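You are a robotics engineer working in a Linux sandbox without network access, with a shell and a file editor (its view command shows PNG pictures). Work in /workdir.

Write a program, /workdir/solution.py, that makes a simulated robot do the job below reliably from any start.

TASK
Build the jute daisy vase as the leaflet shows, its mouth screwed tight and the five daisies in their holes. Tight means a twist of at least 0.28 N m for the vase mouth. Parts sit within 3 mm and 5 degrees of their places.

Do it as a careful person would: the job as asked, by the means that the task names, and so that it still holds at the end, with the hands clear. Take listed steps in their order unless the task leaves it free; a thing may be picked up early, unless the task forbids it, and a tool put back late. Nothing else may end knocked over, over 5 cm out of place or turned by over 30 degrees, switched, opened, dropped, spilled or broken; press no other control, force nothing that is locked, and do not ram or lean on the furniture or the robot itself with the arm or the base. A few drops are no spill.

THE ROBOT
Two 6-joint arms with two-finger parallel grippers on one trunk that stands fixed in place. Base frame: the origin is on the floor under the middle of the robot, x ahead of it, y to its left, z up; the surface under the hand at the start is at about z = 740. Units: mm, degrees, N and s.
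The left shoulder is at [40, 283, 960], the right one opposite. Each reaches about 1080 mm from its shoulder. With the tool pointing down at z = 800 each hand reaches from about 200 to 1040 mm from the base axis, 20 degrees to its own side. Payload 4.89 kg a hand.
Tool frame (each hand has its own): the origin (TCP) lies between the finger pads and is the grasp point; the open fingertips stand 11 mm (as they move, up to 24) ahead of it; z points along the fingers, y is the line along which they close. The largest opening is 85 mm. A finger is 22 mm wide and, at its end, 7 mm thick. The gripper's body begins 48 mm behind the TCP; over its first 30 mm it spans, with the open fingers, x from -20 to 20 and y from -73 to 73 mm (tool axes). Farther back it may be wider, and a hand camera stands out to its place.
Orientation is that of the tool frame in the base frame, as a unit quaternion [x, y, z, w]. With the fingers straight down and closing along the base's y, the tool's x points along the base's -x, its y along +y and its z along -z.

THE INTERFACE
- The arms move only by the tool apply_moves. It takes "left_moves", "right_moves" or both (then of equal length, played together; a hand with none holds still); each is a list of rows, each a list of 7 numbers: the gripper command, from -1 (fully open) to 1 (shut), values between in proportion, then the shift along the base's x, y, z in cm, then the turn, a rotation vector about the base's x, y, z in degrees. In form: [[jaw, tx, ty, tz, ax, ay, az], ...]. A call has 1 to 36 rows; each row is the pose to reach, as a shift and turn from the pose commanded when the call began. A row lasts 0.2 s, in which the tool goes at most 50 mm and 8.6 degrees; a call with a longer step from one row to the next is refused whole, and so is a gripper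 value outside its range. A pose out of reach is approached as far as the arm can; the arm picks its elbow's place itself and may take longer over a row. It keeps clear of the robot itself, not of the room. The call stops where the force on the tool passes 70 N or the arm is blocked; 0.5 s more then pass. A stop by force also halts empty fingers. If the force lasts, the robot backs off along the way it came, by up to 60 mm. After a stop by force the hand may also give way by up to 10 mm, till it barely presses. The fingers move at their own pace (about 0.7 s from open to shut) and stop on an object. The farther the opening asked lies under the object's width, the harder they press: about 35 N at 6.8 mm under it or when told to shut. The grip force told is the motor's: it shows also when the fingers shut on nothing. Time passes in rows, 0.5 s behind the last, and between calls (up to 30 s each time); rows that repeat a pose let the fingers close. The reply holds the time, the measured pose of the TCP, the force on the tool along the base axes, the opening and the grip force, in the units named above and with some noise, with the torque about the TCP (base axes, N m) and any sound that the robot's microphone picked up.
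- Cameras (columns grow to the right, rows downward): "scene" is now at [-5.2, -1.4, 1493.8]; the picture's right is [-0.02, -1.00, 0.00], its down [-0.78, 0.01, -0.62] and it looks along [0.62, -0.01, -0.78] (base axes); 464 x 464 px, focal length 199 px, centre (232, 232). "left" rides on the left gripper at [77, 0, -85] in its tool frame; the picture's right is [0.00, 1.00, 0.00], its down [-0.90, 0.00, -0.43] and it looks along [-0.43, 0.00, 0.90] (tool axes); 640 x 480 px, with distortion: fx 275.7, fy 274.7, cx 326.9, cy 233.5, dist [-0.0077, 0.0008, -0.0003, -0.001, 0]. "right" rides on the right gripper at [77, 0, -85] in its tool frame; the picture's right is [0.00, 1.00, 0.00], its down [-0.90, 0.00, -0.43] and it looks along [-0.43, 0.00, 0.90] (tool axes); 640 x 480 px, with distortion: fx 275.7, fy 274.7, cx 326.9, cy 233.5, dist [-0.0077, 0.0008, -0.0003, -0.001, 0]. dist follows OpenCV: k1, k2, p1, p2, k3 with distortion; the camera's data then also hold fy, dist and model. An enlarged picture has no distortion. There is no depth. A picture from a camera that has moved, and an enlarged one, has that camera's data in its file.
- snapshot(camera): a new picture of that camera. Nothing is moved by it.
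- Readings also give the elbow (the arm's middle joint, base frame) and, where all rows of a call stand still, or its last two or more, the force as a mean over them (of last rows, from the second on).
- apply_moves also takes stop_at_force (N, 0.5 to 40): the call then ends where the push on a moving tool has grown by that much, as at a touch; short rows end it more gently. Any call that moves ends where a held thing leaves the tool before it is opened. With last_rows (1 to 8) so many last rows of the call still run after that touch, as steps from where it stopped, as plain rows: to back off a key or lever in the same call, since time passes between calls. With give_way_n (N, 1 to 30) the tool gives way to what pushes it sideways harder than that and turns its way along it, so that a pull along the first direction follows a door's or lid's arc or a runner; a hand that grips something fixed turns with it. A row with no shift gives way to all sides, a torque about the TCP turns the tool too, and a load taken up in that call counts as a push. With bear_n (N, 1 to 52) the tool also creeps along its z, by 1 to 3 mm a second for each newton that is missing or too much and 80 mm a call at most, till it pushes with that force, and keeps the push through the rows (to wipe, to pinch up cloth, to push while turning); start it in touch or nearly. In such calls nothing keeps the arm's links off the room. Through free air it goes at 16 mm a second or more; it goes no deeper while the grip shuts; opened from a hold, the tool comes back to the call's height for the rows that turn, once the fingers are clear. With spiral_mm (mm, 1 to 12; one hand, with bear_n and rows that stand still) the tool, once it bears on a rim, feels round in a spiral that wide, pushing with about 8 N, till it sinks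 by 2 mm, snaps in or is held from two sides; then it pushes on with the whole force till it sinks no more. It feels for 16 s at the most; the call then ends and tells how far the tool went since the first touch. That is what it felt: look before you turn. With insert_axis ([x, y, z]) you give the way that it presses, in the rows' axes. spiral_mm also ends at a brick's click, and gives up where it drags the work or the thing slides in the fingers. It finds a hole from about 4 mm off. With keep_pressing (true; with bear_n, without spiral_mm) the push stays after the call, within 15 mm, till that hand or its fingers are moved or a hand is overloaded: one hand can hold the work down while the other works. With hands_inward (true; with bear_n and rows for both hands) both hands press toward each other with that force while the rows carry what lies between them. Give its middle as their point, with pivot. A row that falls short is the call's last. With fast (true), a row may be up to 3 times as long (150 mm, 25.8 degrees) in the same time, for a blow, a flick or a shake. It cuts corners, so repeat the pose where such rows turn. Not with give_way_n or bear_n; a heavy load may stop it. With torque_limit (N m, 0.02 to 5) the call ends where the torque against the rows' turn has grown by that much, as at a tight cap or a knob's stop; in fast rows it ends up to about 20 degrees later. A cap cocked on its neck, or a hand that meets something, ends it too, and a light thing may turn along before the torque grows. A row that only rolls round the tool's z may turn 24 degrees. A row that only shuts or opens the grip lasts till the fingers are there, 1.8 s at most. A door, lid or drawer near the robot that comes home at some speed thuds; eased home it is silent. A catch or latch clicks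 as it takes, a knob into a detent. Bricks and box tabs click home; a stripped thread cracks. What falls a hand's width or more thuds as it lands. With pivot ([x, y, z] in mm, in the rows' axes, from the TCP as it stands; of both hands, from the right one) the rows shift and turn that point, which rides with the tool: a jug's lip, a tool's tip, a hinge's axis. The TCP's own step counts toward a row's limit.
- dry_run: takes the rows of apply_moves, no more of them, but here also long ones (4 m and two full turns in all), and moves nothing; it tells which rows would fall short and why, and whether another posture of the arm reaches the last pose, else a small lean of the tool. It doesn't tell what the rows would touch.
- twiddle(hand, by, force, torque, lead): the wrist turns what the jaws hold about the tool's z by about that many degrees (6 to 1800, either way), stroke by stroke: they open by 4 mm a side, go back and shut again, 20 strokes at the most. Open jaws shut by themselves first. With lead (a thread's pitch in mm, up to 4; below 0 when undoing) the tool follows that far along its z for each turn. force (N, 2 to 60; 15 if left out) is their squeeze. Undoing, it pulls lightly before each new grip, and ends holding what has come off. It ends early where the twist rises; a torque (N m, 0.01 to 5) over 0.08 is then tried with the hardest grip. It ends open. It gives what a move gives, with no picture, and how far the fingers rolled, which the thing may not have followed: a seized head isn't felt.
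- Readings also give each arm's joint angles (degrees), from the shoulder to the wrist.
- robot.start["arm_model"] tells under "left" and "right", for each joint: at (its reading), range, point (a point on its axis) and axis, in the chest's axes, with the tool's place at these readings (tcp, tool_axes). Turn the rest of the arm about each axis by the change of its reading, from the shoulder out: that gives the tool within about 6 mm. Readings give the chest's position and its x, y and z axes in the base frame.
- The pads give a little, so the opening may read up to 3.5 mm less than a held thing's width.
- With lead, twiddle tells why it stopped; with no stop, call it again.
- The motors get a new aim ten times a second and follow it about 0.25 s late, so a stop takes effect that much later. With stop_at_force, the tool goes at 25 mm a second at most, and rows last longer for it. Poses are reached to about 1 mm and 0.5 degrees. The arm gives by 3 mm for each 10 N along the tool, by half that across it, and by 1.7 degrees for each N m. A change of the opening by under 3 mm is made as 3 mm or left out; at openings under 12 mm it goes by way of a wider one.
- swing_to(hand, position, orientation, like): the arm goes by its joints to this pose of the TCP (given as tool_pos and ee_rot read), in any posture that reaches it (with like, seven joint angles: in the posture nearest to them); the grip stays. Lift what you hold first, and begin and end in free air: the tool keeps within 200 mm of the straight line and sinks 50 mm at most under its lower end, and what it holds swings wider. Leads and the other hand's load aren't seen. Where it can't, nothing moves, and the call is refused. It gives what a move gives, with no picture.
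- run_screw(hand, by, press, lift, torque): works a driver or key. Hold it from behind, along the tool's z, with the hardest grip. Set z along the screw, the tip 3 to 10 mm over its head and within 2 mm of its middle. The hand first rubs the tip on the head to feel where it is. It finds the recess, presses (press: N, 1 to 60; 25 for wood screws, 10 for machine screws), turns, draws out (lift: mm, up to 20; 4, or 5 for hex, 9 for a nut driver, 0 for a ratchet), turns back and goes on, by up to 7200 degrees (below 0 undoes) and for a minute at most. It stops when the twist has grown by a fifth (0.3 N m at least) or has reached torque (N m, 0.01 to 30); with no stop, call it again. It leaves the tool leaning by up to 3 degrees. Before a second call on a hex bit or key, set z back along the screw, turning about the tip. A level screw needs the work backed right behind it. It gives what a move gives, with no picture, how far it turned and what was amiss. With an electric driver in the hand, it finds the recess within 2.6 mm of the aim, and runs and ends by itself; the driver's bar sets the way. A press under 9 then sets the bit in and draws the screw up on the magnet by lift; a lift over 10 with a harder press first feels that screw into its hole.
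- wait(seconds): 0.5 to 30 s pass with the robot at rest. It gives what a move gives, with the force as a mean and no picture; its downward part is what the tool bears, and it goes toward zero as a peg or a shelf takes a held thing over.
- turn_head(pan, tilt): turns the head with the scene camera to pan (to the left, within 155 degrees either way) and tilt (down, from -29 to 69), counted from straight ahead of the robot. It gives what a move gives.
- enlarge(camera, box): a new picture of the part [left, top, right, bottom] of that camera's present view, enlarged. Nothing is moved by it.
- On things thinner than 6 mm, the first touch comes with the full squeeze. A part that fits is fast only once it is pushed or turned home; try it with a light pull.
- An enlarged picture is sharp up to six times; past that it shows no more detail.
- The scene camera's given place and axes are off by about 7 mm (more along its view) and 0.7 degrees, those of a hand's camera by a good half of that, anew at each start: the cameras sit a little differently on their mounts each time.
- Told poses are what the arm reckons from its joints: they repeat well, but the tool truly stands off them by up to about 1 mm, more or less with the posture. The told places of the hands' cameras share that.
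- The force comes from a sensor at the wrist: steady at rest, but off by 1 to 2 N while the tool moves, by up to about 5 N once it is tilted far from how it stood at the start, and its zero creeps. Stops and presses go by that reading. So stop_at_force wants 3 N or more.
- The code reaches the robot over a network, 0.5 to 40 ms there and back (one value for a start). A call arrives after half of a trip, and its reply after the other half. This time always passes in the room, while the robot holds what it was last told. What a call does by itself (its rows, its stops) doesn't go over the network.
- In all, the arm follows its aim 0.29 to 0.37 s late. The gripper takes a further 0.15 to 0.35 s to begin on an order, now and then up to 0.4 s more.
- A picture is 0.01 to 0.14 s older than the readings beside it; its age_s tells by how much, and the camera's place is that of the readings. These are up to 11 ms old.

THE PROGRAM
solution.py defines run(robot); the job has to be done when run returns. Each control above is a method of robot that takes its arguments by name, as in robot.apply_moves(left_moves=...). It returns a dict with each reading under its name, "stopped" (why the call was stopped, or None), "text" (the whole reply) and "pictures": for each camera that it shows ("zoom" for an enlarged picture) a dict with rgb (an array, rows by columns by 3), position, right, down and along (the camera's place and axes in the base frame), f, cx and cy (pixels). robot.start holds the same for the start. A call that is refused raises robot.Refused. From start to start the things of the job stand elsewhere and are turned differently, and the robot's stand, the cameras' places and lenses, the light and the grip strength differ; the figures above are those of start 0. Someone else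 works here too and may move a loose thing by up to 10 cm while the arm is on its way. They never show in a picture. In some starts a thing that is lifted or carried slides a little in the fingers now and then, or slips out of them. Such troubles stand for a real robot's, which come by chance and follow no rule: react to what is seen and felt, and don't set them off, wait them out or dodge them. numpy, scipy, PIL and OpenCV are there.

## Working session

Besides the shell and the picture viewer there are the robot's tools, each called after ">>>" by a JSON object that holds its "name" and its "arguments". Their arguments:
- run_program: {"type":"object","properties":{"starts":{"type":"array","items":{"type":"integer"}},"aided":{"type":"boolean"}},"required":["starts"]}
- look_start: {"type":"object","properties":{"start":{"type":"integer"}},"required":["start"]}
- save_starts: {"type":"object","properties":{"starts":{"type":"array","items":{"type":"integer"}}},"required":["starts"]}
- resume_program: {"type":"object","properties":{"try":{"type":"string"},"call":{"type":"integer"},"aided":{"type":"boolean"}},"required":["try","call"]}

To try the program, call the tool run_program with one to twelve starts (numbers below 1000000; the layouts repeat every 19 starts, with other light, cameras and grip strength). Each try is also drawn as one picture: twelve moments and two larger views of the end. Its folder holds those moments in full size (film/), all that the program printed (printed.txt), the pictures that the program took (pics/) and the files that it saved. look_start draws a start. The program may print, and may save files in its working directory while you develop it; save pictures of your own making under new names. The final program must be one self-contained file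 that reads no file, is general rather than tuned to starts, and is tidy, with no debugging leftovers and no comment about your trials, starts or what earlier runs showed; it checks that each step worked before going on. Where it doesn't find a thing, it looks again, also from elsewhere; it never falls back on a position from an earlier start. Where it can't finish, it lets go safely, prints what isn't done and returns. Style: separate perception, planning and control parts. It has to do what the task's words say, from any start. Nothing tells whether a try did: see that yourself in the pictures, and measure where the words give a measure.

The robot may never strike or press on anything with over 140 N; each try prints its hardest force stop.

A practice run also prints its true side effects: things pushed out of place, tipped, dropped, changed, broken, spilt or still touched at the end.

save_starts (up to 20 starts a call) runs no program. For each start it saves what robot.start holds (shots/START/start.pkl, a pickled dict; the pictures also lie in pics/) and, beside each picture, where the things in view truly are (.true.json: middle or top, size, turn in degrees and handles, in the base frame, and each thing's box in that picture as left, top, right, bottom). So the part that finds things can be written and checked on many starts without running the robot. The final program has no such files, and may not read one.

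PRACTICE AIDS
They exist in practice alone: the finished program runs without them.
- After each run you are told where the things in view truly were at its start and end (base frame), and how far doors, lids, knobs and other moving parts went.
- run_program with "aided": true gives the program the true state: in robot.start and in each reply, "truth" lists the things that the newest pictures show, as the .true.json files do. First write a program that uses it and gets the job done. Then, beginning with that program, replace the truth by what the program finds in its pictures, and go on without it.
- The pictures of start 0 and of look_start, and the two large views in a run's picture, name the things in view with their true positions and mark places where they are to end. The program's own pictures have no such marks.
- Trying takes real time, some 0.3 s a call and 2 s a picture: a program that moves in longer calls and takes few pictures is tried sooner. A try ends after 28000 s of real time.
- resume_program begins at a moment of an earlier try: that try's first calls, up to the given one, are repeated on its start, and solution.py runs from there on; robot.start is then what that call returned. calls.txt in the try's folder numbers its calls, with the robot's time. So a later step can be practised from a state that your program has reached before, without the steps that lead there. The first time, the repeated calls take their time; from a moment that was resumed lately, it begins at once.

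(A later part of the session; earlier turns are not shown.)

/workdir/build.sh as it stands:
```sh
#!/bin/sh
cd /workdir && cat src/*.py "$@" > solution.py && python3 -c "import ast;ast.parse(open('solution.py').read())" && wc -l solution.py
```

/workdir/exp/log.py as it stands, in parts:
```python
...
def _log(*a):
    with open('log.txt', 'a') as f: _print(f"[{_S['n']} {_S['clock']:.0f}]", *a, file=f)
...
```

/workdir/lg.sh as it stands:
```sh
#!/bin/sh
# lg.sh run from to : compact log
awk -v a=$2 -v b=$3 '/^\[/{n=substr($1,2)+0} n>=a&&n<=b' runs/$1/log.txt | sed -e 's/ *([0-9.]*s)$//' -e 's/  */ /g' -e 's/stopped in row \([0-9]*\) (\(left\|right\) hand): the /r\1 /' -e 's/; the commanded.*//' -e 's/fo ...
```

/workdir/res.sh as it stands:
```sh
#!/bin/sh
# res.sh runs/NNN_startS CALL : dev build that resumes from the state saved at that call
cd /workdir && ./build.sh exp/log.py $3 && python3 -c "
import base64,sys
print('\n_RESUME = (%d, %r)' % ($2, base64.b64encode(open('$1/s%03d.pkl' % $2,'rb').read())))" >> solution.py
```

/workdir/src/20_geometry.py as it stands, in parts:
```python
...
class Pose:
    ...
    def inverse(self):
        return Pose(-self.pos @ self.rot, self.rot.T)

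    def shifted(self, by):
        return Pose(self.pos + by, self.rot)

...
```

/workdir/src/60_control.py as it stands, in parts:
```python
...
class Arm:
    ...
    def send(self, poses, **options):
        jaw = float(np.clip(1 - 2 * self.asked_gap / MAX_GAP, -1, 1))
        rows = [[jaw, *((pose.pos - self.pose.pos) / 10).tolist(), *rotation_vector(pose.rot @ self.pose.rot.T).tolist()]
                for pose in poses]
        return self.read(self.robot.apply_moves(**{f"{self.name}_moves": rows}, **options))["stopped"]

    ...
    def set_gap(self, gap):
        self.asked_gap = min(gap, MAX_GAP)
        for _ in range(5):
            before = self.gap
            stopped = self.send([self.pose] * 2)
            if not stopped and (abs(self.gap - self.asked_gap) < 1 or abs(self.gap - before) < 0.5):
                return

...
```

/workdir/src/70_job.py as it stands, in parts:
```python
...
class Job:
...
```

```bash
cd /workdir && cat > exp/x6.py <<'EOF'

STEPS = STEPS[:5]
def _tr(arm, kind):
    t = arm.robot.snapshot(camera=arm.name)['truth']
    return [(x['centre'], x['tilt'], x['size']) for x in t if x['name'].startswith(kind.name.split()[0])]
def _slide(s, arm, seat):
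    ring, tool = arm.held.kind, seat @ arm.held.pose.inverse()
    top = tool.shifted((s.world.post.pose.pos[2] - seat.pos[2] - ring.bottom) * Z)
    arm.held = None
    for d in (-2, 0, 1, 2, 3, 4, 5, 6, 8, 10, 12, 15, 18, 22, 26, 32, 40):
        g = top.shifted(-d * Z)
        arm.send([g] * 3)
        _log('d', d, 'off', arm.pose.pos - g.pos, 'F', arm.force, 'T', arm.torque, 'gap', arm.gap, 'sq', arm.squeeze, _tr(arm, ring) if d in (0, 4, 10, 26) else '')
        if arm.force[2] > 25: break
    arm.set_gap(2 * ring.radius + 8)
    return True
Job.slide_down = _slide
EOF
./res.sh runs/013_start1 22 exp/x6.py
```

```text
1986 solution.py
```

>>> {"name": "resume_program", "arguments": {"try": "013_start1", "call": 22, "aided": true}}

```text
start 1: the program ran to its end; ended at 282 s after 200 calls; force stops 0; side effects: none; picture: runs/025_start1/film.png
truly, at the start (base frame, mm): green wound ring middle [641.0, 265.0, 758.0], turned 101.0 degrees; cream wound ring middle [813.0, 134.0, 758.0], turned -165.0 degrees; red wound ring middle [783.0, 366.0, 758.0], turned -129.0 degrees; beige wound ring middle [765.0, 255.0, 758.0], turned -90.0 degrees; purple wound ring middle [742.0, 448.0, 749.0], turned -175.0 degrees; five-hole stem block middle [667.0, -188.0, 762.0], turned -23.0 degrees; short twine daisy middle [636.0, 28.0, 764.0], turned -21.0 degrees; short twine daisy middle [743.0, -91.0, 764.0], turned 175.0 degrees; middling twine daisy middle [843.0, 201.0, 753.0], turned 161.0 degrees; middling twine daisy middle [791.0, -330.0, 749.0], turned 178.0 degrees; tall twine daisy middle [868.0, -72.0, 757.0], turned -132.0 degrees; vase mouth middle [675.0, -60.0, 764.0], turned -90.0 degrees; vase foot middle [725.0, 55.0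, 812.0], turned -90.0 degrees; project board middle [725.0, 55.0, 756.0], turned -90.0 degrees
truly, at the end (base frame, mm): green wound ring middle [725.0, 54.0, 774.0], turned 81.0 degrees; cream wound ring middle [725.0, 55.0, 793.0], turned -165.0 degrees; red wound ring middle [725.0, 56.0, 812.0], turned -147.0 degrees; beige wound ring middle [726.0, 55.0, 831.0], turned -107.0 degrees; purple wound ring middle [724.0, 55.0, 850.0], turned 156.0 degrees; five-hole stem block middle [667.0, -188.0, 762.0], turned -23.0 degrees; short twine daisy middle [636.0, 28.0, 764.0], turned -21.0 degrees; short twine daisy middle [743.0, -91.0, 764.0], turned 175.0 degrees; middling twine daisy middle [844.0, 200.0, 753.0], turned 161.0 degrees; middling twine daisy middle [791.0, -330.0, 749.0], turned 178.0 degrees; tall twine daisy middle [868.0, -72.0, 757.0], turned -132.0 degrees; vase mouth middle [675.0, -60.0, 764.0], turned -90.0 degrees
[221] The vase is built.
```

```bash
cd /workdir && ./lg.sh 025_start1 22 230 170 | grep -v plan_move
```

```text
[25 36] STEP green ring
[30 46] refit green ring at [640.66 265.68 757.22] tilt 0.4 score 0.84 err [-0.34 0.68 -0.78] tt 0 yaw 101.0 moved 0.6
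[33 49] is_there True 0.90
[34 52] feel False left [-0.51 -0.9 0.24] F [-0.3 0.3 0.6] gap 63.4 sq 0.0
[36 56] grip True gap 40.3 of 47.0 squeeze 18.6
[39 60] fit_base left post shift [-0.8 -0.7 0.] score 0.55
[39 60] fit_held green ring at [764.81 70.3 900.73] tilt 2.7 score 0.85 err [-1.19 0.3 -0.27] tt 0 yaw 81.0 slid [0.58 0.12 -0.51] turned [0.5 -2.43 -0.01]
[41 63] feel False left [0.65 -0.1 -0.15] F [-0.3 0.1 0.4] gap 40.3 sq 18.6
[42 64] d -2 off [-0.25 0.1 0.05] F [-0.5 0. 0.1] T [0. -0.07 0.02] gap 40.3 sq 17.9 
[44 66] d 0 off [-0.05 0.2 0.25] F [-0.3 0.3 0.4] T [-0.04 -0.04 0.02] gap 40.3 sq 18.1 [([725.0, 55.0, 886.0], 3, [47.0, 47.0, 19.0])]
[45 67] d 1 off [-0.35 0.1 0.25] F [-0.3 0.1 0.3] T [-0.02 -0.05 0.] gap 40.3 sq 18.7 
[46 68] d 2 off [0.65 -0.3 -0.55] F [-0.4 0. 0.3] T [0.01 -0.06 0.] gap 40.3 sq 18.7 
[47 70] d 3 off [0.55 -0.3 0.55] F [-0.3 0.4 0.2] T [-0.07 -0.03 -0.01] gap 40.3 sq 18.4 
[49 71] d 4 off [-0.55 0. -0.75] F [0.4 0.2 -0.2] T [0.01 0.05 0.] gap 46.1 sq 36.3 [([725.0, 55.0, 881.0], 3, [47.0, 47.0, 19.0])]
[50 72] d 5 off [0.45 0.2 0.25] F [-0.2 0. 0.3] T [0. -0.02 -0.01] gap 46.7 sq 36.1 
[51 74] d 6 off [-0.25 0.1 -0.45] F [-0.4 0. 0.1] T [0. -0.04 0.] gap 46.7 sq 35.3 
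[52 75] d 8 off [-0.55 0. 0.65] F [-0.1 0.2 0.] T [-0.03 -0.02 0.] gap 46.7 sq 35.7 
[54 76] d 10 off [0.85 -0.1 -0.65] F [0. 0.1 0.] T [0. 0.01 0.01] gap 46.7 sq 35.7 [([726.0, 55.0, 876.0], 3, [47.0, 47.0, 19.0])]
[55 77] d 12 off [-0.15 0.1 0.55] F [0.1 -0.2 0.4] T [0.03 0. 0.] gap 46.7 sq 35.9 
[56 79] d 15 off [-0.15 -0.1 -0.45] F [-0.1 -0.2 -0.3] T [0.03 0. 0.] gap 46.7 sq 36.0 
[57 80] d 18 off [0.35 0.2 -0.35] F [-0.4 0. 0.] T [-0.01 -0.07 0.] gap 46.7 sq 35.7 
[58 81] d 22 off [0.35 0.2 -0.05] F [-0.1 0.2 0.7] T [-0.02 0.01 0.02] gap 46.7 sq 35.5 
[60 82] d 26 off [-0.55 0.4 0.05] F [0.2 0. 0.] T [0. 0.03 0.] gap 46.7 sq 35.4 [([725.0, 55.0, 860.0], 2, [47.0, 47.0, 19.0])]
[61 84] d 32 off [0.05 -0.7 0.45] F [-0.3 0.3 0.1] T [0.03 -0.01 0.] gap 46.7 sq 36.2 
[62 85] d 40 off [0.05 -0.3 -0.55] F [-0.4 0.1 0.2] T [0. -0.05 0.] gap 46.7 sq 35.6 
[65 88] fit_built green ring at [724.86 55.16 771.84] tilt 0.3 score 0.98 err [-0.14 0.16 -2.16] tt 0 yaw 81.0 off [0.51 -0.14 -2.16]
[65 88] STEP cream ring
[69 96] refit cream ring at [813.02 134.93 758.03] tilt 0.4 score 0.78 err [0.02 0.93 0.03] tt 0 yaw -165.0 moved 0.5
[72 99] is_there True 0.86
[73 101] feel False left [0.24 0.04 -0.12] F [0.6 0. 0.5] gap 71.0 sq 0.1
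[75 104] grip True gap 46.4 of 55.0 squeeze 19.0
[78 109] fit_base left post shift [1. 1.36 0.] score 0.49
[78 109] fit_held cream ring at [725.02 8.91 901.27] tilt 0.9 score 0.86 err [0.02 1.91 0.27] tt 0 yaw -165.0 slid [1.08 0.55 -1.14] turned [0.42 0.87 0.01]
[80 112] feel False left [0.09 0.72 0.27] F [0.1 0.2 0.7] gap 46.4 sq 19.7
[81 113] d -2 off [-0.01 -0.38 -0.63] F [0.4 0.4 0.3] T [-0.05 0.05 0.01] gap 46.4 sq 19.2 
[83 114] d 0 off [-0.21 -0.08 0.47] F [0.4 0.6 0.1] T [-0.08 0.06 0.01] gap 46.4 sq 19.2 [([725.0, 54.0, 884.0], 0, [55.0, 55.0, 19.0])]
[84 116] d 1 off [0.69 -0.28 -0.53] F [0. 0.4 0.2] T [-0.06 0.01 0.01] gap 46.4 sq 18.9 
[85 117] d 2 off [-0.51 0.52 0.17] F [0.1 -0.2 -0.5] T [0.02 0.02 0.] gap 46.4 sq 19.0 
[86 118] d 3 off [-0.41 -0.28 0.37] F [0. 0.2 0.1] T [-0.02 -0.01 0.] gap 46.4 sq 18.3 
[88 120] d 4 off [0.09 0.82 0.87] F [-0.5 0.1 0.5] T [-0.01 -0.07 -0.01] gap 47.7 sq 20.5 [([725.0, 55.0, 881.0], 1, [55.0, 55.0, 19.0])]
[89 122] d 5 off [0.29 -0.58 -0.33] F [-1.2 1.3 4.] T [0.05 0.05 0.02] gap 53.1 sq 35.6 
[90 123] d 6 off [0.49 -0.08 -0.93] F [0.2 0.1 0.7] T [-0.01 0.02 0.01] gap 53.1 sq 35.7 
[91 124] d 8 off [-0.51 -0.08 0.07] F [-0.1 0.1 0.1] T [0. -0.03 0.01] gap 53.1 sq 35.8 
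[93 125] d 10 off [0.39 -0.28 0.27] F [0. -0.2 0.1] T [0.03 0. 0.01] gap 53.1 sq 35.9 [([726.0, 54.0, 875.0], 1, [55.0, 55.0, 19.0])]
[94 127] d 12 off [-0.31 0.82 -0.03] F [0. 0.2 0.4] T [-0.02 0. 0.01] gap 53.1 sq 35.7 
[95 128] d 15 off [0.79 -0.28 -0.23] F [-0.3 1.3 0.2] T [-0.05 -0.05 0.] gap 53.1 sq 35.6 
[96 129] d 18 off [-0.41 -0.18 -0.43] F [0.3 0.5 0.3] T [-0.02 0.03 0.] gap 53.1 sq 36.2 
[97 130] d 22 off [-0.41 0.02 0.37] F [-0.2 0.7 0.1] T [-0.05 -0.03 0.01] gap 53.1 sq 35.9 
[99 132] d 26 off [-0.11 -0.38 -0.43] F [0.1 0.6 0.3] T [-0.07 -0.01 0.01] gap 53.1 sq 35.7 [([725.0, 54.0, 859.0], 0, [55.0, 55.0, 19.0])]
[100 133] d 32 off [-0.41 0.42 -0.23] F [-0.4 -0.3 0.1] T [0.04 -0.06 0.01] gap 53.1 sq 35.6 
[101 134] d 40 off [0.29 0.12 0.77] F [-0.2 -0.4 0.2] T [0.06 -0.02 0.01] gap 53.1 sq 36.1 
[104 137] fit_built cream ring at [725.34 56.63 797.1] tilt 0.2 score 0.78 err [0.34 1.63 4.1] tt 0 yaw -165.0 off [-0. -0.03 4.1]
[104 137] STEP red ring
[108 142] refit red ring at [782.81 366.39 757.59] tilt 0.2 score 0.76 err [-0.19 0.39 -0.41] tt 0 yaw -129.0 moved 0.3
[111 145] is_there True 0.85
[112 148] feel False left [-0.24 -0.21 -0.17] F [-0.6 0.1 0.4] gap 75.2 sq 0.0
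[114 151] grip True gap 50.9 of 59.0 squeeze 20.9
[117 156] fit_base left post shift [-0.63 -0.23 0.] score 0.51
[117 156] fit_held red ring at [762.77 25.38 899.98] tilt 0.5 score 0.93 err [-0.23 0.38 -0.02] tt 0 yaw -149.0 slid [0.61 -0.09 -0.69] turned [0.82 0.34 -0.]
[119 159] feel False left [0.07 -0.68 0.48] F [0.2 0.3 0.4] gap 50.9 sq 20.9
[120 160] d -2 off [0.07 0.22 -0.62] F [0. -0.5 0.6] T [0.06 0. 0.] gap 50.9 sq 20.9 
[122 162] d 0 off [0.17 0.12 0.28] F [0. 0. 0.3] T [-0.01 0. 0.] gap 50.9 sq 21.3 [([725.0, 56.0, 885.0], 1, [59.0, 59.0, 19.0])]
[123 163] d 1 off [0.07 0.02 -0.42] F [0.2 -0.1 -0.1] T [0.01 0.02 0.] gap 50.9 sq 20.7 
[124 164] d 2 off [0.07 -0.08 0.68] F [0.1 0. 0.3] T [0. 0.01 0.] gap 50.9 sq 20.8 
[125 166] d 3 off [-0.13 0.22 -0.22] F [0.2 0.1 0.2] T [-0.01 0.01 0.] gap 50.9 sq 21.0 
[127 167] d 4 off [-0.33 0.02 0.48] F [-0.1 0.2 1.1] T [-0.05 0.04 -0.01] gap 50.9 sq 21.1 [([725.0, 56.0, 881.0], 1, [59.0, 59.0, 19.0])]
[128 169] d 5 off [0.37 0.02 -0.62] F [-0.4 0. -0.3] T [0. -0.06 -0.01] gap 57.6 sq 36.3 
[129 170] d 6 off [-0.53 0.22 -0.52] F [-0.1 -0.4 -0.2] T [0.05 -0.02 -0.01] gap 57.6 sq 35.9 
[130 171] d 8 off [0.27 0.02 0.48] F [-0.1 -0.2 -0.2] T [0.02 -0.02 -0.02] gap 57.6 sq 35.7 
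[132 172] d 10 off [-0.53 0.02 0.38] F [0.2 -0.2 -0.2] T [0.01 0.01 0.] gap 57.6 sq 35.3 [([725.0, 56.0, 876.0], 1, [59.0, 59.0, 19.0])]
[133 174] d 12 off [0.57 0.22 -0.82] F [-0.3 0.8 0.4] T [-0.1 -0.04 -0.01] gap 57.6 sq 35.4 
[134 175] d 15 off [-0.73 0.22 0.38] F [0.1 0.6 -0.5] T [-0.08 0.01 -0.01] gap 57.6 sq 35.8 
[135 176] d 18 off [0.37 -1.18 -0.02] F [-0.1 0.6 0.1] T [-0.04 0. 0.] gap 57.6 sq 35.6 
[136 178] d 22 off [0.27 0.62 0.18] F [-0.1 0. 0.] T [-0.02 0. 0.] gap 57.6 sq 35.5 
[138 179] d 26 off [0.07 0.32 -0.02] F [-1. -0.2 0.1] T [-0.04 -0.07 0.] gap 57.6 sq 35.8 [([725.0, 56.0, 860.0], 1, [59.0, 59.0, 19.0])]
[139 180] d 32 off [-0.83 -0.58 -0.12] F [0.2 0.2 -0.1] T [-0.02 0. -0.01] gap 57.6 sq 36.0 
[140 181] d 40 off [-0.03 0.32 -0.72] F [-0.4 0. 0.4] T [0. -0.06 0.] gap 57.6 sq 36.1 
[143 184] fit_built red ring at [725. 56.04 811.24] tilt 0.2 score 0.91 err [-0. 0.04 -0.76] tt 0 yaw -147.0 off [0.28 -0.39 -0.76]
[143 184] STEP beige ring
[147 188] refit beige ring at [764.62 255.75 758.18] tilt 0.3 score 0.79 err [-0.38 0.75 0.18] tt 0 yaw -90.0 moved 0.4
[150 192] is_there True 0.91
[151 194] feel False left [0.28 -0.09 -0.09] F [-0.1 0.1 0.] gap 68.5 sq 0.0
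[153 197] grip True gap 44.5 of 52.0 squeeze 19.1
[156 202] fit_base left post shift [-0.11 -0.47 0.] score 0.49
[156 202] fit_held beige ring at [763.41 33.38 900.01] tilt 1.0 score 0.89 err [-0.59 0.38 0.01] tt 0 yaw -109.0 slid [1.03 0.2 -0.33] turned [0.62 -0.78 -0.]
[158 204] feel False left [-0.77 -0.18 -0.17] F [-0.1 0.5 -0.2] gap 44.5 sq 18.2
[159 206] d -2 off [0.13 0.02 0.83] F [-0.8 0.2 0.4] T [-0.04 -0.11 0.01] gap 44.5 sq 18.3 
[161 207] d 0 off [0.43 0.22 -0.07] F [-0.3 0.3 0.1] T [-0.03 -0.05 0.] gap 44.5 sq 18.4 [([726.0, 55.0, 884.0], 1, [52.0, 52.0, 19.0])]
[162 208] d 1 off [0.33 -0.08 -0.17] F [-0.5 0.3 0.] T [-0.04 -0.08 0.] gap 44.5 sq 18.6 
[163 210] d 2 off [-0.57 0.02 -0.37] F [0. -0.4 0.1] T [0.07 -0.01 0.] gap 44.5 sq 18.3 
[164 211] d 3 off [0.13 -0.18 0.53] F [-0.1 0. 0.] T [0. -0.02 0.01] gap 44.5 sq 19.2 
[166 213] d 4 off [0.33 0.12 -0.77] F [-0.3 0.3 -0.1] T [-0.04 -0.05 0.] gap 50.9 sq 35.4 [([726.0, 55.0, 881.0], 1, [52.0, 52.0, 19.0])]
[167 214] d 5 off [-0.87 0.22 0.43] F [-0.1 0.8 0.2] T [-0.09 -0.02 0.] gap 50.9 sq 35.5 
[168 215] d 6 off [0.23 0.22 0.13] F [-0.1 0. -0.7] T [0. -0.02 0.] gap 50.9 sq 35.6 
[169 217] d 8 off [0.13 -0.68 0.43] F [0. 1.3 0.5] T [0.04 0.06 0.] gap 50.9 sq 36.2 
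[171 218] d 10 off [0.13 0.12 -0.57] F [0.2 -0.1 -0.5] T [0.02 0.02 0.] gap 50.9 sq 35.7 [([726.0, 55.0, 875.0], 1, [52.0, 52.0, 19.0])]
[172 219] d 12 off [0.13 0.12 0.63] F [0.2 0.1 -0.1] T [-0.01 0.02 0.01] gap 50.9 sq 35.7 
[173 220] d 15 off [0.13 -0.08 -0.37] F [0.1 -0.2 0.2] T [0.02 0.02 0.] gap 50.9 sq 35.7 
[174 222] d 18 off [0.23 0.12 0.63] F [0.3 0.1 0.] T [-0.02 0.05 0.01] gap 50.9 sq 35.8 
[175 223] d 22 off [0.03 0.12 -1.07] F [0.3 -0.1 -0.2] T [0.02 0.04 0.01] gap 50.9 sq 36.1 
[177 224] d 26 off [0.23 0.42 1.13] F [0.4 0.1 -0.1] T [-0.01 0.05 0.01] gap 50.9 sq 36.1 [([726.0, 55.0, 860.0], 1, [52.0, 52.0, 19.0])]
[178 226] d 32 off [-0.77 -0.38 -0.97] F [0. 0. -0.2] T [0.01 0. -0.01] gap 50.9 sq 35.9 
[179 227] d 40 off [0.23 -0.18 0.13] F [0.3 0.1 0.2] T [0.02 0.05 0.] gap 50.9 sq 36.1 
[182 229] fit_built beige ring at [724.87 56.43 833.1] tilt 0.2 score 0.84 err [-1.13 0.43 2.1] tt 0 yaw -107.0 off [0.27 0.47 2.1]
[182 229] STEP purple ring
[186 236] refit purple ring at [741.42 448.11 749.4] tilt 0.7 score 0.75 err [-0.58 0.11 0.4] tt 0 yaw -175.0 moved 1.2
[189 239] is_there True 0.83
[190 241] feel False left [0.67 0.14 -0.29] F [-0.1 0.2 0.1] gap 58.9 sq 0.0
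[192 245] grip True gap 36.8 of 43.0 squeeze 13.9
[195 249] fit_base left post shift [-0.03 -0.54 0.] score 0.56
[195 249] fit_held purple ring at [761.06 76.48 897.78] tilt 1.1 score 0.95 err [0.06 0.48 -1.22] tt 1 yaw 156.0 slid [-0.57 -0.04 1.31] turned [0.31 -1.13 0.]
[197 252] feel False left [0.6 0.35 -0.32] F [-0.3 -0.3 -0.1] gap 36.8 sq 13.5
[198 253] d -2 off [-0.1 -0.55 -1.02] F [-0.2 -0.3 -0.4] T [0.05 -0.03 -0.01] gap 36.8 sq 14.3 
[200 254] d 0 off [-0.1 0.55 1.38] F [-0.3 -0.5 -0.6] T [0.08 -0.06 -0.01] gap 36.8 sq 14.5 [([724.0, 55.0, 887.0], 1, [43.0, 43.0, 19.0])]
[201 256] d 1 off [-0.1 -0.75 -0.62] F [0. 0.4 0.] T [-0.04 0. -0.01] gap 36.8 sq 14.1 
[202 257] d 2 off [-0.1 0.15 0.28] F [0.2 0.2 0.2] T [-0.01 0.01 0.] gap 36.8 sq 14.1 
[203 258] d 3 off [-0.1 0.25 -0.62] F [-0.1 0. 0.] T [0.01 -0.03 0.] gap 36.8 sq 14.2 
[205 259] d 4 off [-0.1 0.35 0.28] F [-0.3 -0.2 0.] T [0.04 -0.06 0.] gap 36.8 sq 13.9 [([724.0, 55.0, 882.0], 1, [43.0, 43.0, 19.0])]
[206 261] d 5 off [-0.2 -0.45 0.48] F [-0.8 0.7 1.] T [-0.05 -0.09 0.] gap 36.5 sq 14.4 
[207 262] d 6 off [0.1 -0.45 -0.42] F [-0.5 -0.1 0.3] T [0.03 -0.07 -0.01] gap 42.9 sq 36.3 
[208 264] d 8 off [0.3 0.85 -0.22] F [0. 0. -0.1] T [0.01 -0.01 -0.01] gap 42.9 sq 35.9 
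[210 265] d 10 off [0.5 -0.55 -0.02] F [0.3 0.9 0.3] T [-0.06 -0.05 -0.01] gap 42.9 sq 35.5 [([725.0, 55.0, 877.0], 1, [43.0, 43.0, 19.0])]
[211 266] d 12 off [-0.5 0.15 0.28] F [1.2 0.7 1.5] T [0.07 -0.12 -0.01] gap 42.9 sq 35.6 
[212 268] d 15 off [0.3 -0.65 0.28] F [0.9 1.2 1.] T [0.06 -0.09 0.] gap 42.9 sq 35.7 
[213 269] d 18 off [0.2 0.15 -0.42] F [0.1 -0.6 -0.1] T [0.1 0.01 -0.01] gap 42.9 sq 35.9 
[214 270] d 22 off [-0.5 0.35 0.18] F [1.7 0.3 1.] T [0.05 -0.01 -0.01] gap 42.9 sq 35.9 
[216 271] d 26 off [0.5 -0.85 -0.02] F [0.1 0.2 0.] T [-0.03 0.01 -0.01] gap 42.9 sq 35.7 [([725.0, 54.0, 861.0], 1, [43.0, 43.0, 19.0])]
[217 273] d 32 off [-0.1 0.15 0.28] F [1.3 -0.2 1.5] T [0.02 -0.12 -0.02] gap 42.9 sq 36.0 
[218 274] d 40 off [-0. 0.25 3.28] F [-1.2 0.6 10.4] T [0.03 0.1 -0.01] gap 42.9 sq 36.2 
[221 277] fit_built purple ring at [724.75 55.3 848.14] tilt 0.1 score 0.93 err [0.75 0.3 -1.86] tt 0 yaw 156.0 off [0.17 -0.13 -1.86]
[221 277] PRINT The vase is built.
```

```bash
cd /workdir; ./lg.sh 024_start2 217 420 190 | grep -v '^ [a-z]* [a-z]* \(daisy\|ring\|block\) at' | grep -v plan_move | head -120
```

```text
[217 432] fit_built stem block at [774.66 54.09 888.8] tilt 0.0 score 0.95 err [-0.34 -0.91 -0.2] tt 0 yaw 0.0 off [0.12 -0.47 -0.2]
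[217 432] STEP short red daisy
[221 438] refit short red daisy at [742.06 -67.16 764.36] tilt 89.3 score 0.81 err [-0.42 -0.57 0.08] tt 90 yaw 26.0 moved 1.1
[224 441] is_there True 0.76
[225 443] feel False left [0.44 0.12 -0.01] F [-0.1 -0.3 2.] gap 45.0 sq 0.1
[227 446] grip True gap 22.9 of 29.0 squeeze 9.4
[231 456] block_offset right [0.03 -0.19 -0.57]
[231 456] block_offset scene [0.35 -0.35 0.42]
[231 456] fit_held_daisy short red daisy at [773.21 74.66 963.38] tilt 4.2 score 0.72 err [0.3 -0.6 0.44] tt 3 yaw 170.0 slid [-0.86 1.09 1.61] turned [0.12 -4.13 -0.29]
[234 457] block_offset right [0.18 -0.27 -0.66]
[234 457] block_offset scene [0.37 -0.43 0.43]
[234 457] fit_held_daisy short red daisy at [774.96 73.77 963.52] tilt 0.2 score 0.80 err [-0.03 -0.32 0.52] tt 1 yaw 170.0 slid [0.17 -0.07 -0.1] turned [-0.02 0.25 0.04]
[236 459] feel False left [-0.69 0.41 0.3] F [2.2 1.6 4.9] gap 22.9 sq 10.2
[238 459] block_offset right [0.19 -0.26 -0.71]
[238 459] block_offset scene [0.38 -0.34 0.45]
[238 459] fit_held_daisy short red daisy at [773.96 73.77 959.79] tilt 0.3 score 0.81 err [-0.01 -1.09 -0.21] tt 1 yaw 170.0 slid [0.08 -0.06 0.07] turned [0.01 -0.07 -0.04]
[240 461] feel False left [0.37 -0.87 0.14] F [2.5 1.5 4.4] gap 22.9 sq 9.5
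[241 462] feel False left [-0.73 0.53 -0.51] F [2.3 1.7 4.6] gap 22.9 sq 9.4
[242 463] feel False left [0.07 -0.37 -0.17] F [2.5 1.8 4.4] gap 22.9 sq 9.8
[243 464] feel False left [0.07 0.63 0.57] F [3. 2. 4.6] gap 22.9 sq 9.6
[244 466] feel False left [0.17 -0.27 -0.13] F [2.4 2. 4.1] gap 22.9 sq 9.5
[246 466] block_offset right [0. -0.06 -0.59]
[246 466] block_offset scene [0.36 -0.29 0.43]
[246 466] fit_held_daisy short red daisy at [774.37 70.65 931.85] tilt 3.5 score 0.79 err [-0.4 -1.91 -0.1] tt 1 yaw 170.0 slid [1.53 0.42 -1.95] turned [0.24 -3.12 -0.55]
[250 469] block_offset right [-0.03 -0.07 -0.39]
[250 469] block_offset scene [0.31 -0.21 0.38]
[250 469] fit_built short red daisy at [775.13 72.39 931.88] tilt 2.7 score 0.69 err [-0.43 -0.62 -0.09] tt 0 yaw 170.0 off [0.53 -0.9 -2.62]
[250 469] PRINT short red daisy: it does not sit in its place; looking again.
[251 470] STEP short red daisy
[268 500] find_parts 
[272 509] refit short red daisy at [871.78 191.9 763.89] tilt 88.8 score 0.79 err [0.01 -1.01 -0.6] tt 90 yaw 151.0 moved 0.9
[275 512] is_there True 0.76
[276 514] feel False left [-0.14 0.36 -0.2] F [0. 0.8 1.9] gap 45.3 sq 0.1
[278 518] grip True gap 22.9 of 29.0 squeeze 10.1
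[282 527] block_offset left [-3.02 -0.34 -0.91]
[282 527] block_offset scene [-0. 0. -0.]
[282 527] fit_held_daisy short red daisy at [773.2 36.16 967.54] tilt 2.8 score 0.31 err [-1.21 0.15 3.57] tt 6 yaw 2.0 slid [-2.74 -0.72 -3.24] turned [-0.48 2.17 1.33]
[282 527] PRINT short red daisy: it can't be made out in the fingers; looking again.
[285 535] feel False left [-0.07 0.35 1.3] F [-1.5 1.1 2.9] gap 22.3 sq 10.1
[287 538] STEP short red daisy
[304 566] find_parts 
[321 602] find_parts 
[325 613] refit short red daisy at [626.69 42.02 754.59] tilt 74.9 score 0.79 err [-0.36 -0.36 -0.67] tt 75 yaw 57.0 moved 0.7
[328 616] is_there True 0.73
[329 619] feel False left [0.02 0.27 -0.19] F [-0.9 1.1 -0.2] gap 45.3 sq 0.1
[331 622] grip True gap 22.9 of 29.0 squeeze 9.2
[335 628] block_offset left [-1.35 0.3 -0.69]
[335 628] block_offset scene [-0. 0. -0.]
[335 628] fit_held_daisy short red daisy at [776.15 32.39 964.76] tilt 2.6 score 0.55 err [1.21 -1.54 0.78] tt 1 yaw -9.0 slid [-1.83 1.54 1.65] turned [-0.03 2.68 0.04]
[337 631] feel False left [0.19 -0.58 -0.58] F [1.4 1.3 2.6] gap 22.9 sq 8.8
[339 631] block_offset left [-0.68 0.68 -1.67]
[339 631] block_offset scene [-1.13 0.37 -1.39]
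[339 631] fit_held_daisy short red daisy at [774.29 33.82 960.17] tilt 0.2 score 0.62 err [0.26 -2.1 2.17] tt 2 yaw -10.0 slid [-1.33 -0.48 -0.15] turned [0.02 0.18 -0.05]
[341 633] feel False left [0.73 1.02 -0.59] F [0.8 0.8 3.] gap 22.9 sq 9.0
[342 634] feel False left [-0.17 0.02 0.22] F [0.9 0.9 3.4] gap 22.9 sq 9.3
[343 635] feel False left [-0.37 0.12 0.63] F [1.3 0.5 4.5] gap 22.9 sq 8.9
[344 636] stop: r1 force
[344 636] feel True left [0.03 -0.38 2.24] F [1.4 1.1 3.9] gap 22.9 sq 9.5
[349 640] block_offset left [0. 0. -0.]
[349 640] block_offset scene [-0. -0. -0.]
[349 640] fit_held_daisy short red daisy at [773.89 34.22 961.52] tilt 1.5 score 0.52 err [-0.18 -2.18 0.53] tt 1 yaw -10.0 slid [1.31 -0.97 0.59] turned [0.05 1.8 -0.11]
[351 642] feel False left [0.57 0.23 0.13] F [1. 1.1 2.5] gap 22.9 sq 9.6
[353 642] block_offset left [0. 0. -0.]
[353 642] block_offset scene [-0. -0. -0.]
[353 642] fit_held_daisy short red daisy at [775.55 34.29 959.65] tilt 1.0 score 0.53 err [-0.32 -2.29 0.65] tt 3 yaw -10.0 slid [-0.3 0.21 0.75] turned [0.03 1.18 -0.09]
[355 644] feel False left [-0.3 0.58 -0.37] F [1.6 0.6 3.1] gap 22.9 sq 9.3
[356 645] feel False left [0.8 -0.22 0.26] F [0.1 1.4 4.] gap 22.9 sq 9.3
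[357 646] feel False left [-0.4 0.58 0.48] F [1. 1.4 4.7] gap 22.9 sq 9.0
[358 647] stop: r1 force
[358 647] feel True left [-0.4 -0.12 2.51] F [1.3 0.4 3.2] gap 22.9 sq 9.0
[363 651] block_offset left [0. 0. -0.]
[363 651] block_offset scene [-0. -0. -0.]
[363 651] fit_held_daisy short red daisy at [774.14 33.4 964.13] tilt 1.2 score 0.37 err [0.02 -4.1 1.14] tt 2 yaw -9.0 slid [-1. -0.2 1.13] turned [-0.03 1.37 0.07]
[363 651] PRINT short red daisy: it can't be made out in the fingers; looking again.
[366 659] feel False left [0.6 -0.36 0.39] F [-1.1 0.8 -0.1] gap 22.9 sq 9.0
[368 662] STEP short red daisy
[385 690] find_parts 
[402 728] find_parts 
[406 737] refit short red daisy at [626.84 41.47 755.56] tilt 72.8 score 0.82 err [-0.3 0.42 -0.56] tt 75 yaw 59.0 moved 0.7
[409 740] is_there True 0.65
[410 742] feel False left [-0.11 -0.15 -0.29] F [-0.6 1.3 0.4] gap 45.0 sq 0.0
[412 746] grip True gap 22.3 of 29.0 squeeze 10.3
[416 752] block_offset left [-0. -0. 0.]
[416 752] block_offset scene [-0. 0. -0.]
[416 752] fit_held_daisy short red daisy at [774.34 31.61 964.94] tilt 5.0 score 0.49 err [0.21 -2.3 0.03] tt 3 yaw -11.0 slid [-3.24 0.19 2.24] turned [0.08 4.76 -0.13]
[418 755] feel False left [-0.26 -0.54 0.31] F [0.9 0.7 3.1] gap 22.3 sq 10.9
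[420 755] block_offset left [0. -0. 0.]
[420 755] block_offset scene [-0. 0. -0.]
[420 755] fit_held_daisy short red daisy at [774.59 36.44 959.02] tilt 3.0 score 0.56 err [0.69 -0.83 -0.95] tt 3 yaw -11.0 slid [1.64 0.11 -1.55] turned [0.03 -2.9 -0.09]
```

```bash
cd /workdir && ./lg.sh 024_start7 235 300 190 | head -50; cat src/36_parts.py
```

```text
[236 558] grip True gap 50.4 of 50.3 squeeze 19.4
[239 563] fit_base right vase mouth shift [-0.66 -0.3 0.] score 0.95
[239 563] fit_held stem block at [782.03 -13.29 913.14] tilt 0.3 score 0.96 err [0.03 -0.29 -0.86] tt 0 yaw 92.0 slid [-0.62 -0.89 4.43] turned [0.29 -0.18 -2.41]
[241 566] feel False left [0.26 0.29 -0.26] F [0.7 -0.7 1.] gap 50.4 sq 19.6
[242 567] feel False left [0. 0.1 -0.2] F [0.4 -0.6 1.4] gap 50.4 sq 19.4
[243 568] stop: r4 force
[243 568] feel True left [0.06 -0.61 1.24] F [0.1 -0.8 2.2] gap 50.4 sq 19.2
[246 572] fit_built stem block at [724.56 3.79 887.97] tilt 0.1 score 0.96 err [-0.44 -0.21 -1.03] tt 0 yaw 90.0 off [0.06 -0.49 -1.03]
[246 572] STEP short red daisy
[246 572] plan_move short red daisy side -1 builds False slant -130 lean 50 w 4.6 cost 3.9
[246 572] plan_move short red daisy side -1 builds True slant 70 lean 9 w 29.0 cost 4.4
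[250 582] refit short red daisy at [803.02 36.1 764.04] tilt 69.6 score 0.78 err [0.49 0.04 0.7] tt 69 yaw -121.0 moved 1.9
[250 582] plan_move short red daisy side -1 builds True slant 70 lean 9 w 29.0 cost 4.1
[253 586] is_there True 0.72
[254 588] feel False left [0.81 -0.55 0.18] F [0.6 -0.6 1.6] gap 45.1 sq 0.1
[256 591] grip True gap 24.1 of 29.0 squeeze 9.1
[258 594] PRINT short red daisy: there is no free way; looking again.
[258 594] PRINT short red daisy: there is no free way; looking again.
[258 594] PRINT short red daisy: there is no free way; looking again.
[258 594] PRINT short red daisy: there is no free way; looking again.
[258 594] PRINT short red daisy: there is no free way; looking again.
[258 594] PRINT short red daisy: there is no free way; looking again.
[258 594] PRINT Not done: the short red daisy could not be built in.
[258 594] PRINT Traceback (most recent call last):
 File "solution.py", line 1863, in run
 job.build()
 ~~~~~~~~~^^
 File "solution.py", line 1850, in build
 raise Unfinished(f"the {step.kind.name} could not be built in")
<run_path>.Unfinished: the short red daisy could not be built in

During handling of the above exception, another exception occurred:

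Traceback (most recent call last):
 File "solution.py", line 1968, in run
 try: _run(r)
 ~~~~^^^
 File "solution.py", line 1867, in run
 job.let_go()
 ~~~~~~~~~~^^
 File "solution.py", line 1841, in let_go
 self.put_down(arm)
 ~~~~~~~~~~~~~^^^^^
 File "solution.py", line 1680, in put_down
 self.travel(arm, tool.shifted(25 * Z))
 ~~~~~~~~~~~^^^^^^^^^^^^^^^^^^^^^^^^^^^
 File "solution.py", line 1523, in travel
 raise Trouble("there is no free way")
<run_path>.Trouble: there is no free way

# ======================================================================================
# Perception: finding the loose parts
# ======================================================================================

COARSE_TO_FINE = (7, 5, 3.5, 2.5, 1.5, 1)


def tint_miss(views, part):
    """How unlike its kind's colour the top of a round part looks, in standard deviations."""
    kind = part.kind
    radius = {"ring": (kind.radius + 12.3) / 2, "mouth": 27.6, "block": 11}[kind.shape]
    points = part.pose([radius * heading(a) + kind.top * Z for a in range(0, 360, 20)])
    tints = [np.median(view.camera.tint(view.sample(view.rgb, points[seen])), 0)
             for view in views for seen in [view.sees(points)] if seen.mean() > 0.5]
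    spread = [0.06 + 0.1 * abs(kind.tint[0] - 0.2), 0.07, 0.25]
    return float(np.median(norm((np.array(tints) - kind.tint) / spread))) if tints else 9.0


def peaks(scores, apart, least):
    rows, cols = np.nonzero((scores == ndimage.maximum_filter(scores, apart)) & (scores > least))
    return sorted(zip(rows, cols), key=lambda at: -scores[at])


def round_spots(views, world, centre, reach):
    """Places that edges run round on all sides, the clearest first."""
    step = 1.25
    grid = plane_grid(at_height(centre, BOARD_Z + 16), np.add(reach, 35), step)
    total, count = np.zeros(grid.shape[:2], complex), np.zeros(grid.shape[:2])
    for view in views:
        flat = cv2.GaussianBlur(np.log(view.sample(view.rgb, grid) + 20), (0, 0), 1.0)
        twice = np.sum((np.gradient(flat, axis=0) + 1j * np.gradient(flat, axis=1)) ** 2, 2)
        seen = cv2.erode(view.sees(grid).astype(np.uint8), np.ones((7, 7)))
        total, count = total + seen * twice / (np.abs(twice) + 0.04 ** 2), count + seen
    total /= np.maximum(count, 1)
    cells = plane_grid(np.zeros(3), (30, 30), step)
    bearing, away = np.arctan2(cells[..., 1], cells[..., 0]), norm(cells)
    sectors = []
    for k in range(6):
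        mask = (away > 12) & (away < 31) & (np.floor(bearing / np.pi * 3) % 6 == k)
        sectors.append(sum(cv2.filter2D(layer, -1, mask * wave(2 * bearing) / mask.sum())
                           for layer, wave in ((total.real.copy(), np.cos), (total.imag.copy(), np.sin))))
    scores = np.sort(sectors, 0)[:4].mean(0) * (np.min(world.fixture_distances(grid), 0) > 5)
    return [grid[at] for at in peaks(scores, 25, 0.06)[:22]]


def resting_poses(world, kind, spot):
    """The ways in which a round part may stand at a spot: level, or leaning off the board's edge."""
    local = world.board.local(spot)
    beyond = np.abs(local[:2]) - BOARD.high[:2]
    side = np.argmax(beyond)
    outward = world.board.rot[:, side] * np.sign(local[side])
    if beyond[side] < 8:
        yield Pose(at_height(spot, BOARD_Z - kind.bottom))
    if beyond[side] > 12:
        yield Pose(at_height(spot, TABLE_Z - kind.bottom))
    if -6 < beyond[side] < 32:
        for lean in (11, 23):
            yield Pose(at_height(spot, TABLE_Z + 5.5 - kind.bottom), turn(np.cross(Z, outward), lean))


def spun_onto_holes(views, pose):
    """The block's pose, turned about its axis so that the outer holes lie on the dark spots."""
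    options = [pose @ Pose(rot=turn(Z, spin)) for spin in range(0, 90, 3)]
    holes = np.array([option([[*at, BLOCK.top] for at in HOLES.values()]) for option in options])
    shades = [cv2.GaussianBlur(view.rgb.mean(2), (0, 0), 1.2 / max(view.pixel_size(pose.pos), 0.1)) for view in views]
    return options[np.argmin(seen_mean(views, shades, holes).sum(1))]


def fit_round(views, kind, start):
    if kind is BLOCK:
        rough = fit_part(views, replace(BLOCK, bores=()), start, [5, 5, 2, 4, 4, 0], COARSE_TO_FINE[:4])
        return fit_part(views, kind, spun_onto_holes(views, rough.pose), [2, 2, 2, 3, 3, 5], COARSE_TO_FINE[3:])
    return fit_part(views, kind, start, [5, 5, 2, 4, 4, 0], COARSE_TO_FINE)


def showing(views, point, most=4):
    """The views that show a point best."""
    return sorted((view for view in views if view.sees(point[None])[0]), key=lambda v: norm(v.pose.pos - point))[:most]


def round_candidates(views, world, kinds, centre, reach):
    for spot in round_spots(views, world, centre, reach):
        near = showing(views, spot)
        for kind in kinds if len(near) > 1 else ():
            for start in resting_poses(world, kind, spot):
                if tint_miss(near, Part(kind, start)) < 4.5:
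                    part = fit_round(near, kind, start)
                    part.score -= 0.1 * max(tint_miss(near, part) - 1.2, 0)
                    yield part


@lru_cache(maxsize=48)
def likeness(view, wanted=None):
    """For each pixel, how much it has the wanted tint, or without one, the green of a stem."""
    tint = view.camera.tint(cv2.GaussianBlur(view.rgb, (0, 0), 0.8)).astype(np.float32)
    if wanted is None:
        return np.clip(np.minimum(0.30 - tint[..., 0], -0.15 - tint[..., 1]) / 0.2, 0, 1)
    spread = [0.06 + 0.22 * abs(wanted[0] - 0.2), 0.09, 0.8]
    return np.exp(-np.sum(((tint - wanted) / spread) ** 2, -1) / 2).astype(np.float32)


def stem_lines(views, world, centre, reach):
    """The ends of the straight runs of points that are green in the views."""
    images = [likeness(view) for view in views]
    grid = plane_grid(at_height(centre, 0), reach, 2.0).reshape(-1, 3)
    points = np.vstack([(grid + z * Z)[seen_mean(views, images, grid + z * Z, 2) > 0.48]
                        for z in np.arange(TABLE_Z + 1, BOARD_Z + 100, 2.0)])
    points = points[world.distance(points) > -1]
    weights = seen_mean(views, images, points, 2) ** 4 if len(points) else None
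    rng = np.random.default_rng(0)
    for _ in range(12):
        if len(points) < 10:
            return
        firsts = points[rng.choice(len(points), 200, p=weights / weights.sum())]
        apart = norm(firsts[:, None] - points)
        seconds = points[np.argmax(((apart > 12) & (apart < 50)) * weights * rng.random(apart.shape), 1)]
        runs = []
        for first, way in zip(firsts, unit(seconds - firsts + 1e-6)):
            on_line = np.nonzero(norm(np.cross(points - first, way)) < 2.8)[0]
            on_line = on_line[np.argsort(points[on_line] @ way)]
            runs += np.split(on_line, np.nonzero(np.diff(points[on_line] @ way) > 7)[0] + 1)
        run = points[max(runs, key=lambda indices: weights[indices].sum())]
        middle = run.mean(0)
        way = np.linalg.svd(run - middle, full_matrices=False)[2][0]
        low, high = np.percentile((run - middle) @ way, [1, 99])
        if high - low > 12:
            yield middle + low * way, middle + high * way
        along = np.clip((points - middle) @ way, low - 6, high + 6)
        rest = norm(points - middle - along[:, None] * way) > 8
        points, weights = points[rest], weights[rest]


def daisy_match(views, kind, heads, ups):
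    """How well the colours in the views suit a daisy at each of the given heads and directions."""
    across = unit(np.cross(ups, [0.3, 0.5, 0.8]))
    around = np.array([heading(a) for a in range(0, 360, 30)])
    rim = (kind.radius - 1.8) * (around[:, :1] * across[:, None] + around[:, 1:2] * np.cross(ups, across)[:, None])
    petals = heads[:, None] + rim + np.resize([3, -3], (12, 1)) * ups[:, None]
    depths = np.append(np.linspace(-9, kind.bottom + 2.5, 12), kind.bottom - np.array([2.5, 5]))
    stems = heads[:, None] + depths[:, None] * ups[:, None]
    green, weight = 0, 0
    for view in views:
        sight = unit(view.pose.pos - stems)
        behind = np.sum((heads[:, None] - stems) * sight, -1) > 0
        hidden = behind & (norm(np.cross(heads[:, None] - stems, sight)) < kind.radius)
        shown = view.sees(stems) & ~hidden
        green, weight = green + shown * view.sample(likeness(view), stems), weight + shown
    stem = (green[:, :12].sum(1) + 1.5) / (weight[:, :12].sum(1) + 3)
    overrun = green[:, 12:].sum(1) / np.maximum(weight[:, 12:].sum(1), 2)
    head = seen_mean(views, [likeness(view, kind.tint) for view in views], petals, 2).mean(1)
    return np.sqrt(head * np.maximum(stem - 0.2 * overrun, 0))


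def settle_daisy(views, kind, start, spread=4.0):
    """The pose near the start whose colours suit a daisy best."""
    rng = np.random.default_rng(0)
    ends = np.array([start.pos, start(kind.bottom * Z)])
    for size in spread * np.array([1, 0.8, 0.6, 0.4, 0.25]):
        slide = rng.normal(0, size, (200, 1, 1)) * start.axis
        tries = ends + rng.normal(0, size, (200, 2, 3)) * 0.7 + slide
        scores = daisy_match(views, kind, tries[:, 0], unit(tries[:, 0] - tries[:, 1]))
        ends = tries[np.argsort(scores)[-10:]].mean(0)
    return Part(kind, Pose(ends[0], frame(ends[0] - ends[1])), scores.max())


def fit_daisy(views, kind, start, sunk=0.0, spread=4.0):
    """The daisy near the start; so much of its stem may be sunk in a hole."""
    head, stem = kind.bodies
    shown = replace(kind, bodies=(head, replace(stem, low=stem.low + sunk)))
    rough = settle_daisy(views, shown, start, spread)
    if rough.score < 0.3:
        return Part(kind, rough.pose, 0.0)
    fine = fit_part(views, shown, rough.pose, [2, 2, 2, 3, 3, 0], COARSE_TO_FINE[2:])
    match = daisy_match(views, shown, fine.pose.pos[None], fine.pose.axis[None])[0]
    return Part(kind, fine.pose, np.sqrt(fine.score * match))


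def daisy_candidates(views, world, kinds, centre, reach):
    starts = [(kind, Pose(world.board([*hole, RACK.high[2] - RACK_HOLE_DEPTH - kind.bottom])), RACK_HOLE_DEPTH)
              for hole in RACK_HOLES for kind in kinds]
    for ends in stem_lines(views, world, centre, reach):
        for (tip, neck), kind in product((ends, ends[::-1]), kinds):
            up = unit(neck - tip)
            heads = [tip - up * (kind.bottom + 1), neck + 6 * up]
            if norm(heads[0] - tip) > norm(heads[1] - tip) - 15:
                starts += [(kind, Pose(head, frame(up)), 0) for head in heads[:1 + (norm(heads[0] - heads[1]) > 6)]]
    for kind, start, sunk in starts:
        near = showing(views, start.pos, 5)
        if len(near) > 1 and daisy_match(near, kind, start.pos[None], start.axis[None])[0] > 0.1:
            yield fit_daisy(near, kind, start, sunk, 1.5 if sunk else 4.0)


def choose(candidates, wanted, least=0.35):
    """The best of the candidates that don't overlap, no more of a kind than wanted."""
    wanted, chosen = list(wanted), []
    for part in sorted(candidates, key=lambda p: -p.score):
        core = part.pose([0 * Z, 0.6 * part.kind.bottom * Z])
        if part.score > least and part.kind in wanted and all(other.distance(core).min() > 1.5 for other in chosen):
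            wanted.remove(part.kind)
            chosen.append(part)
    return chosen


def without(views, hulls):
    """Copies of the views in which the given things are blanked out."""
    copies = [view.seen_from(view.pose) for view in views]
    for view, hull in product(copies, hulls):
        view.hide(hull)
    return copies


def find_parts(views, world, wanted, centre, reach):
    """Those of the wanted kinds that the views show within reach of the centre."""
    rounds = [kind for kind in ROUND_KINDS if kind in wanted]
    daisies = [kind for kind in DAISY_KINDS if kind in wanted]
    world = replace(world, loose=[part for part in world.loose if part.kind not in wanted])
    post = world.post.pose(Cylinder(-POST_HEIGHT + 20, 0, 15).surface())
    views = without(views, [post, *(hull for part in world.built for hull in part.hulls())])
    found = choose(round_candidates(views, world, rounds, centre, reach), wanted) if rounds else []
    if daisies:
        world.loose += found
        green = [part.hulls(2)[0] for part in world.loose if part.kind is RINGS[0]]
        found += choose(daisy_candidates(without(views, green), world, daisies, centre, reach), wanted)
    return found
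```

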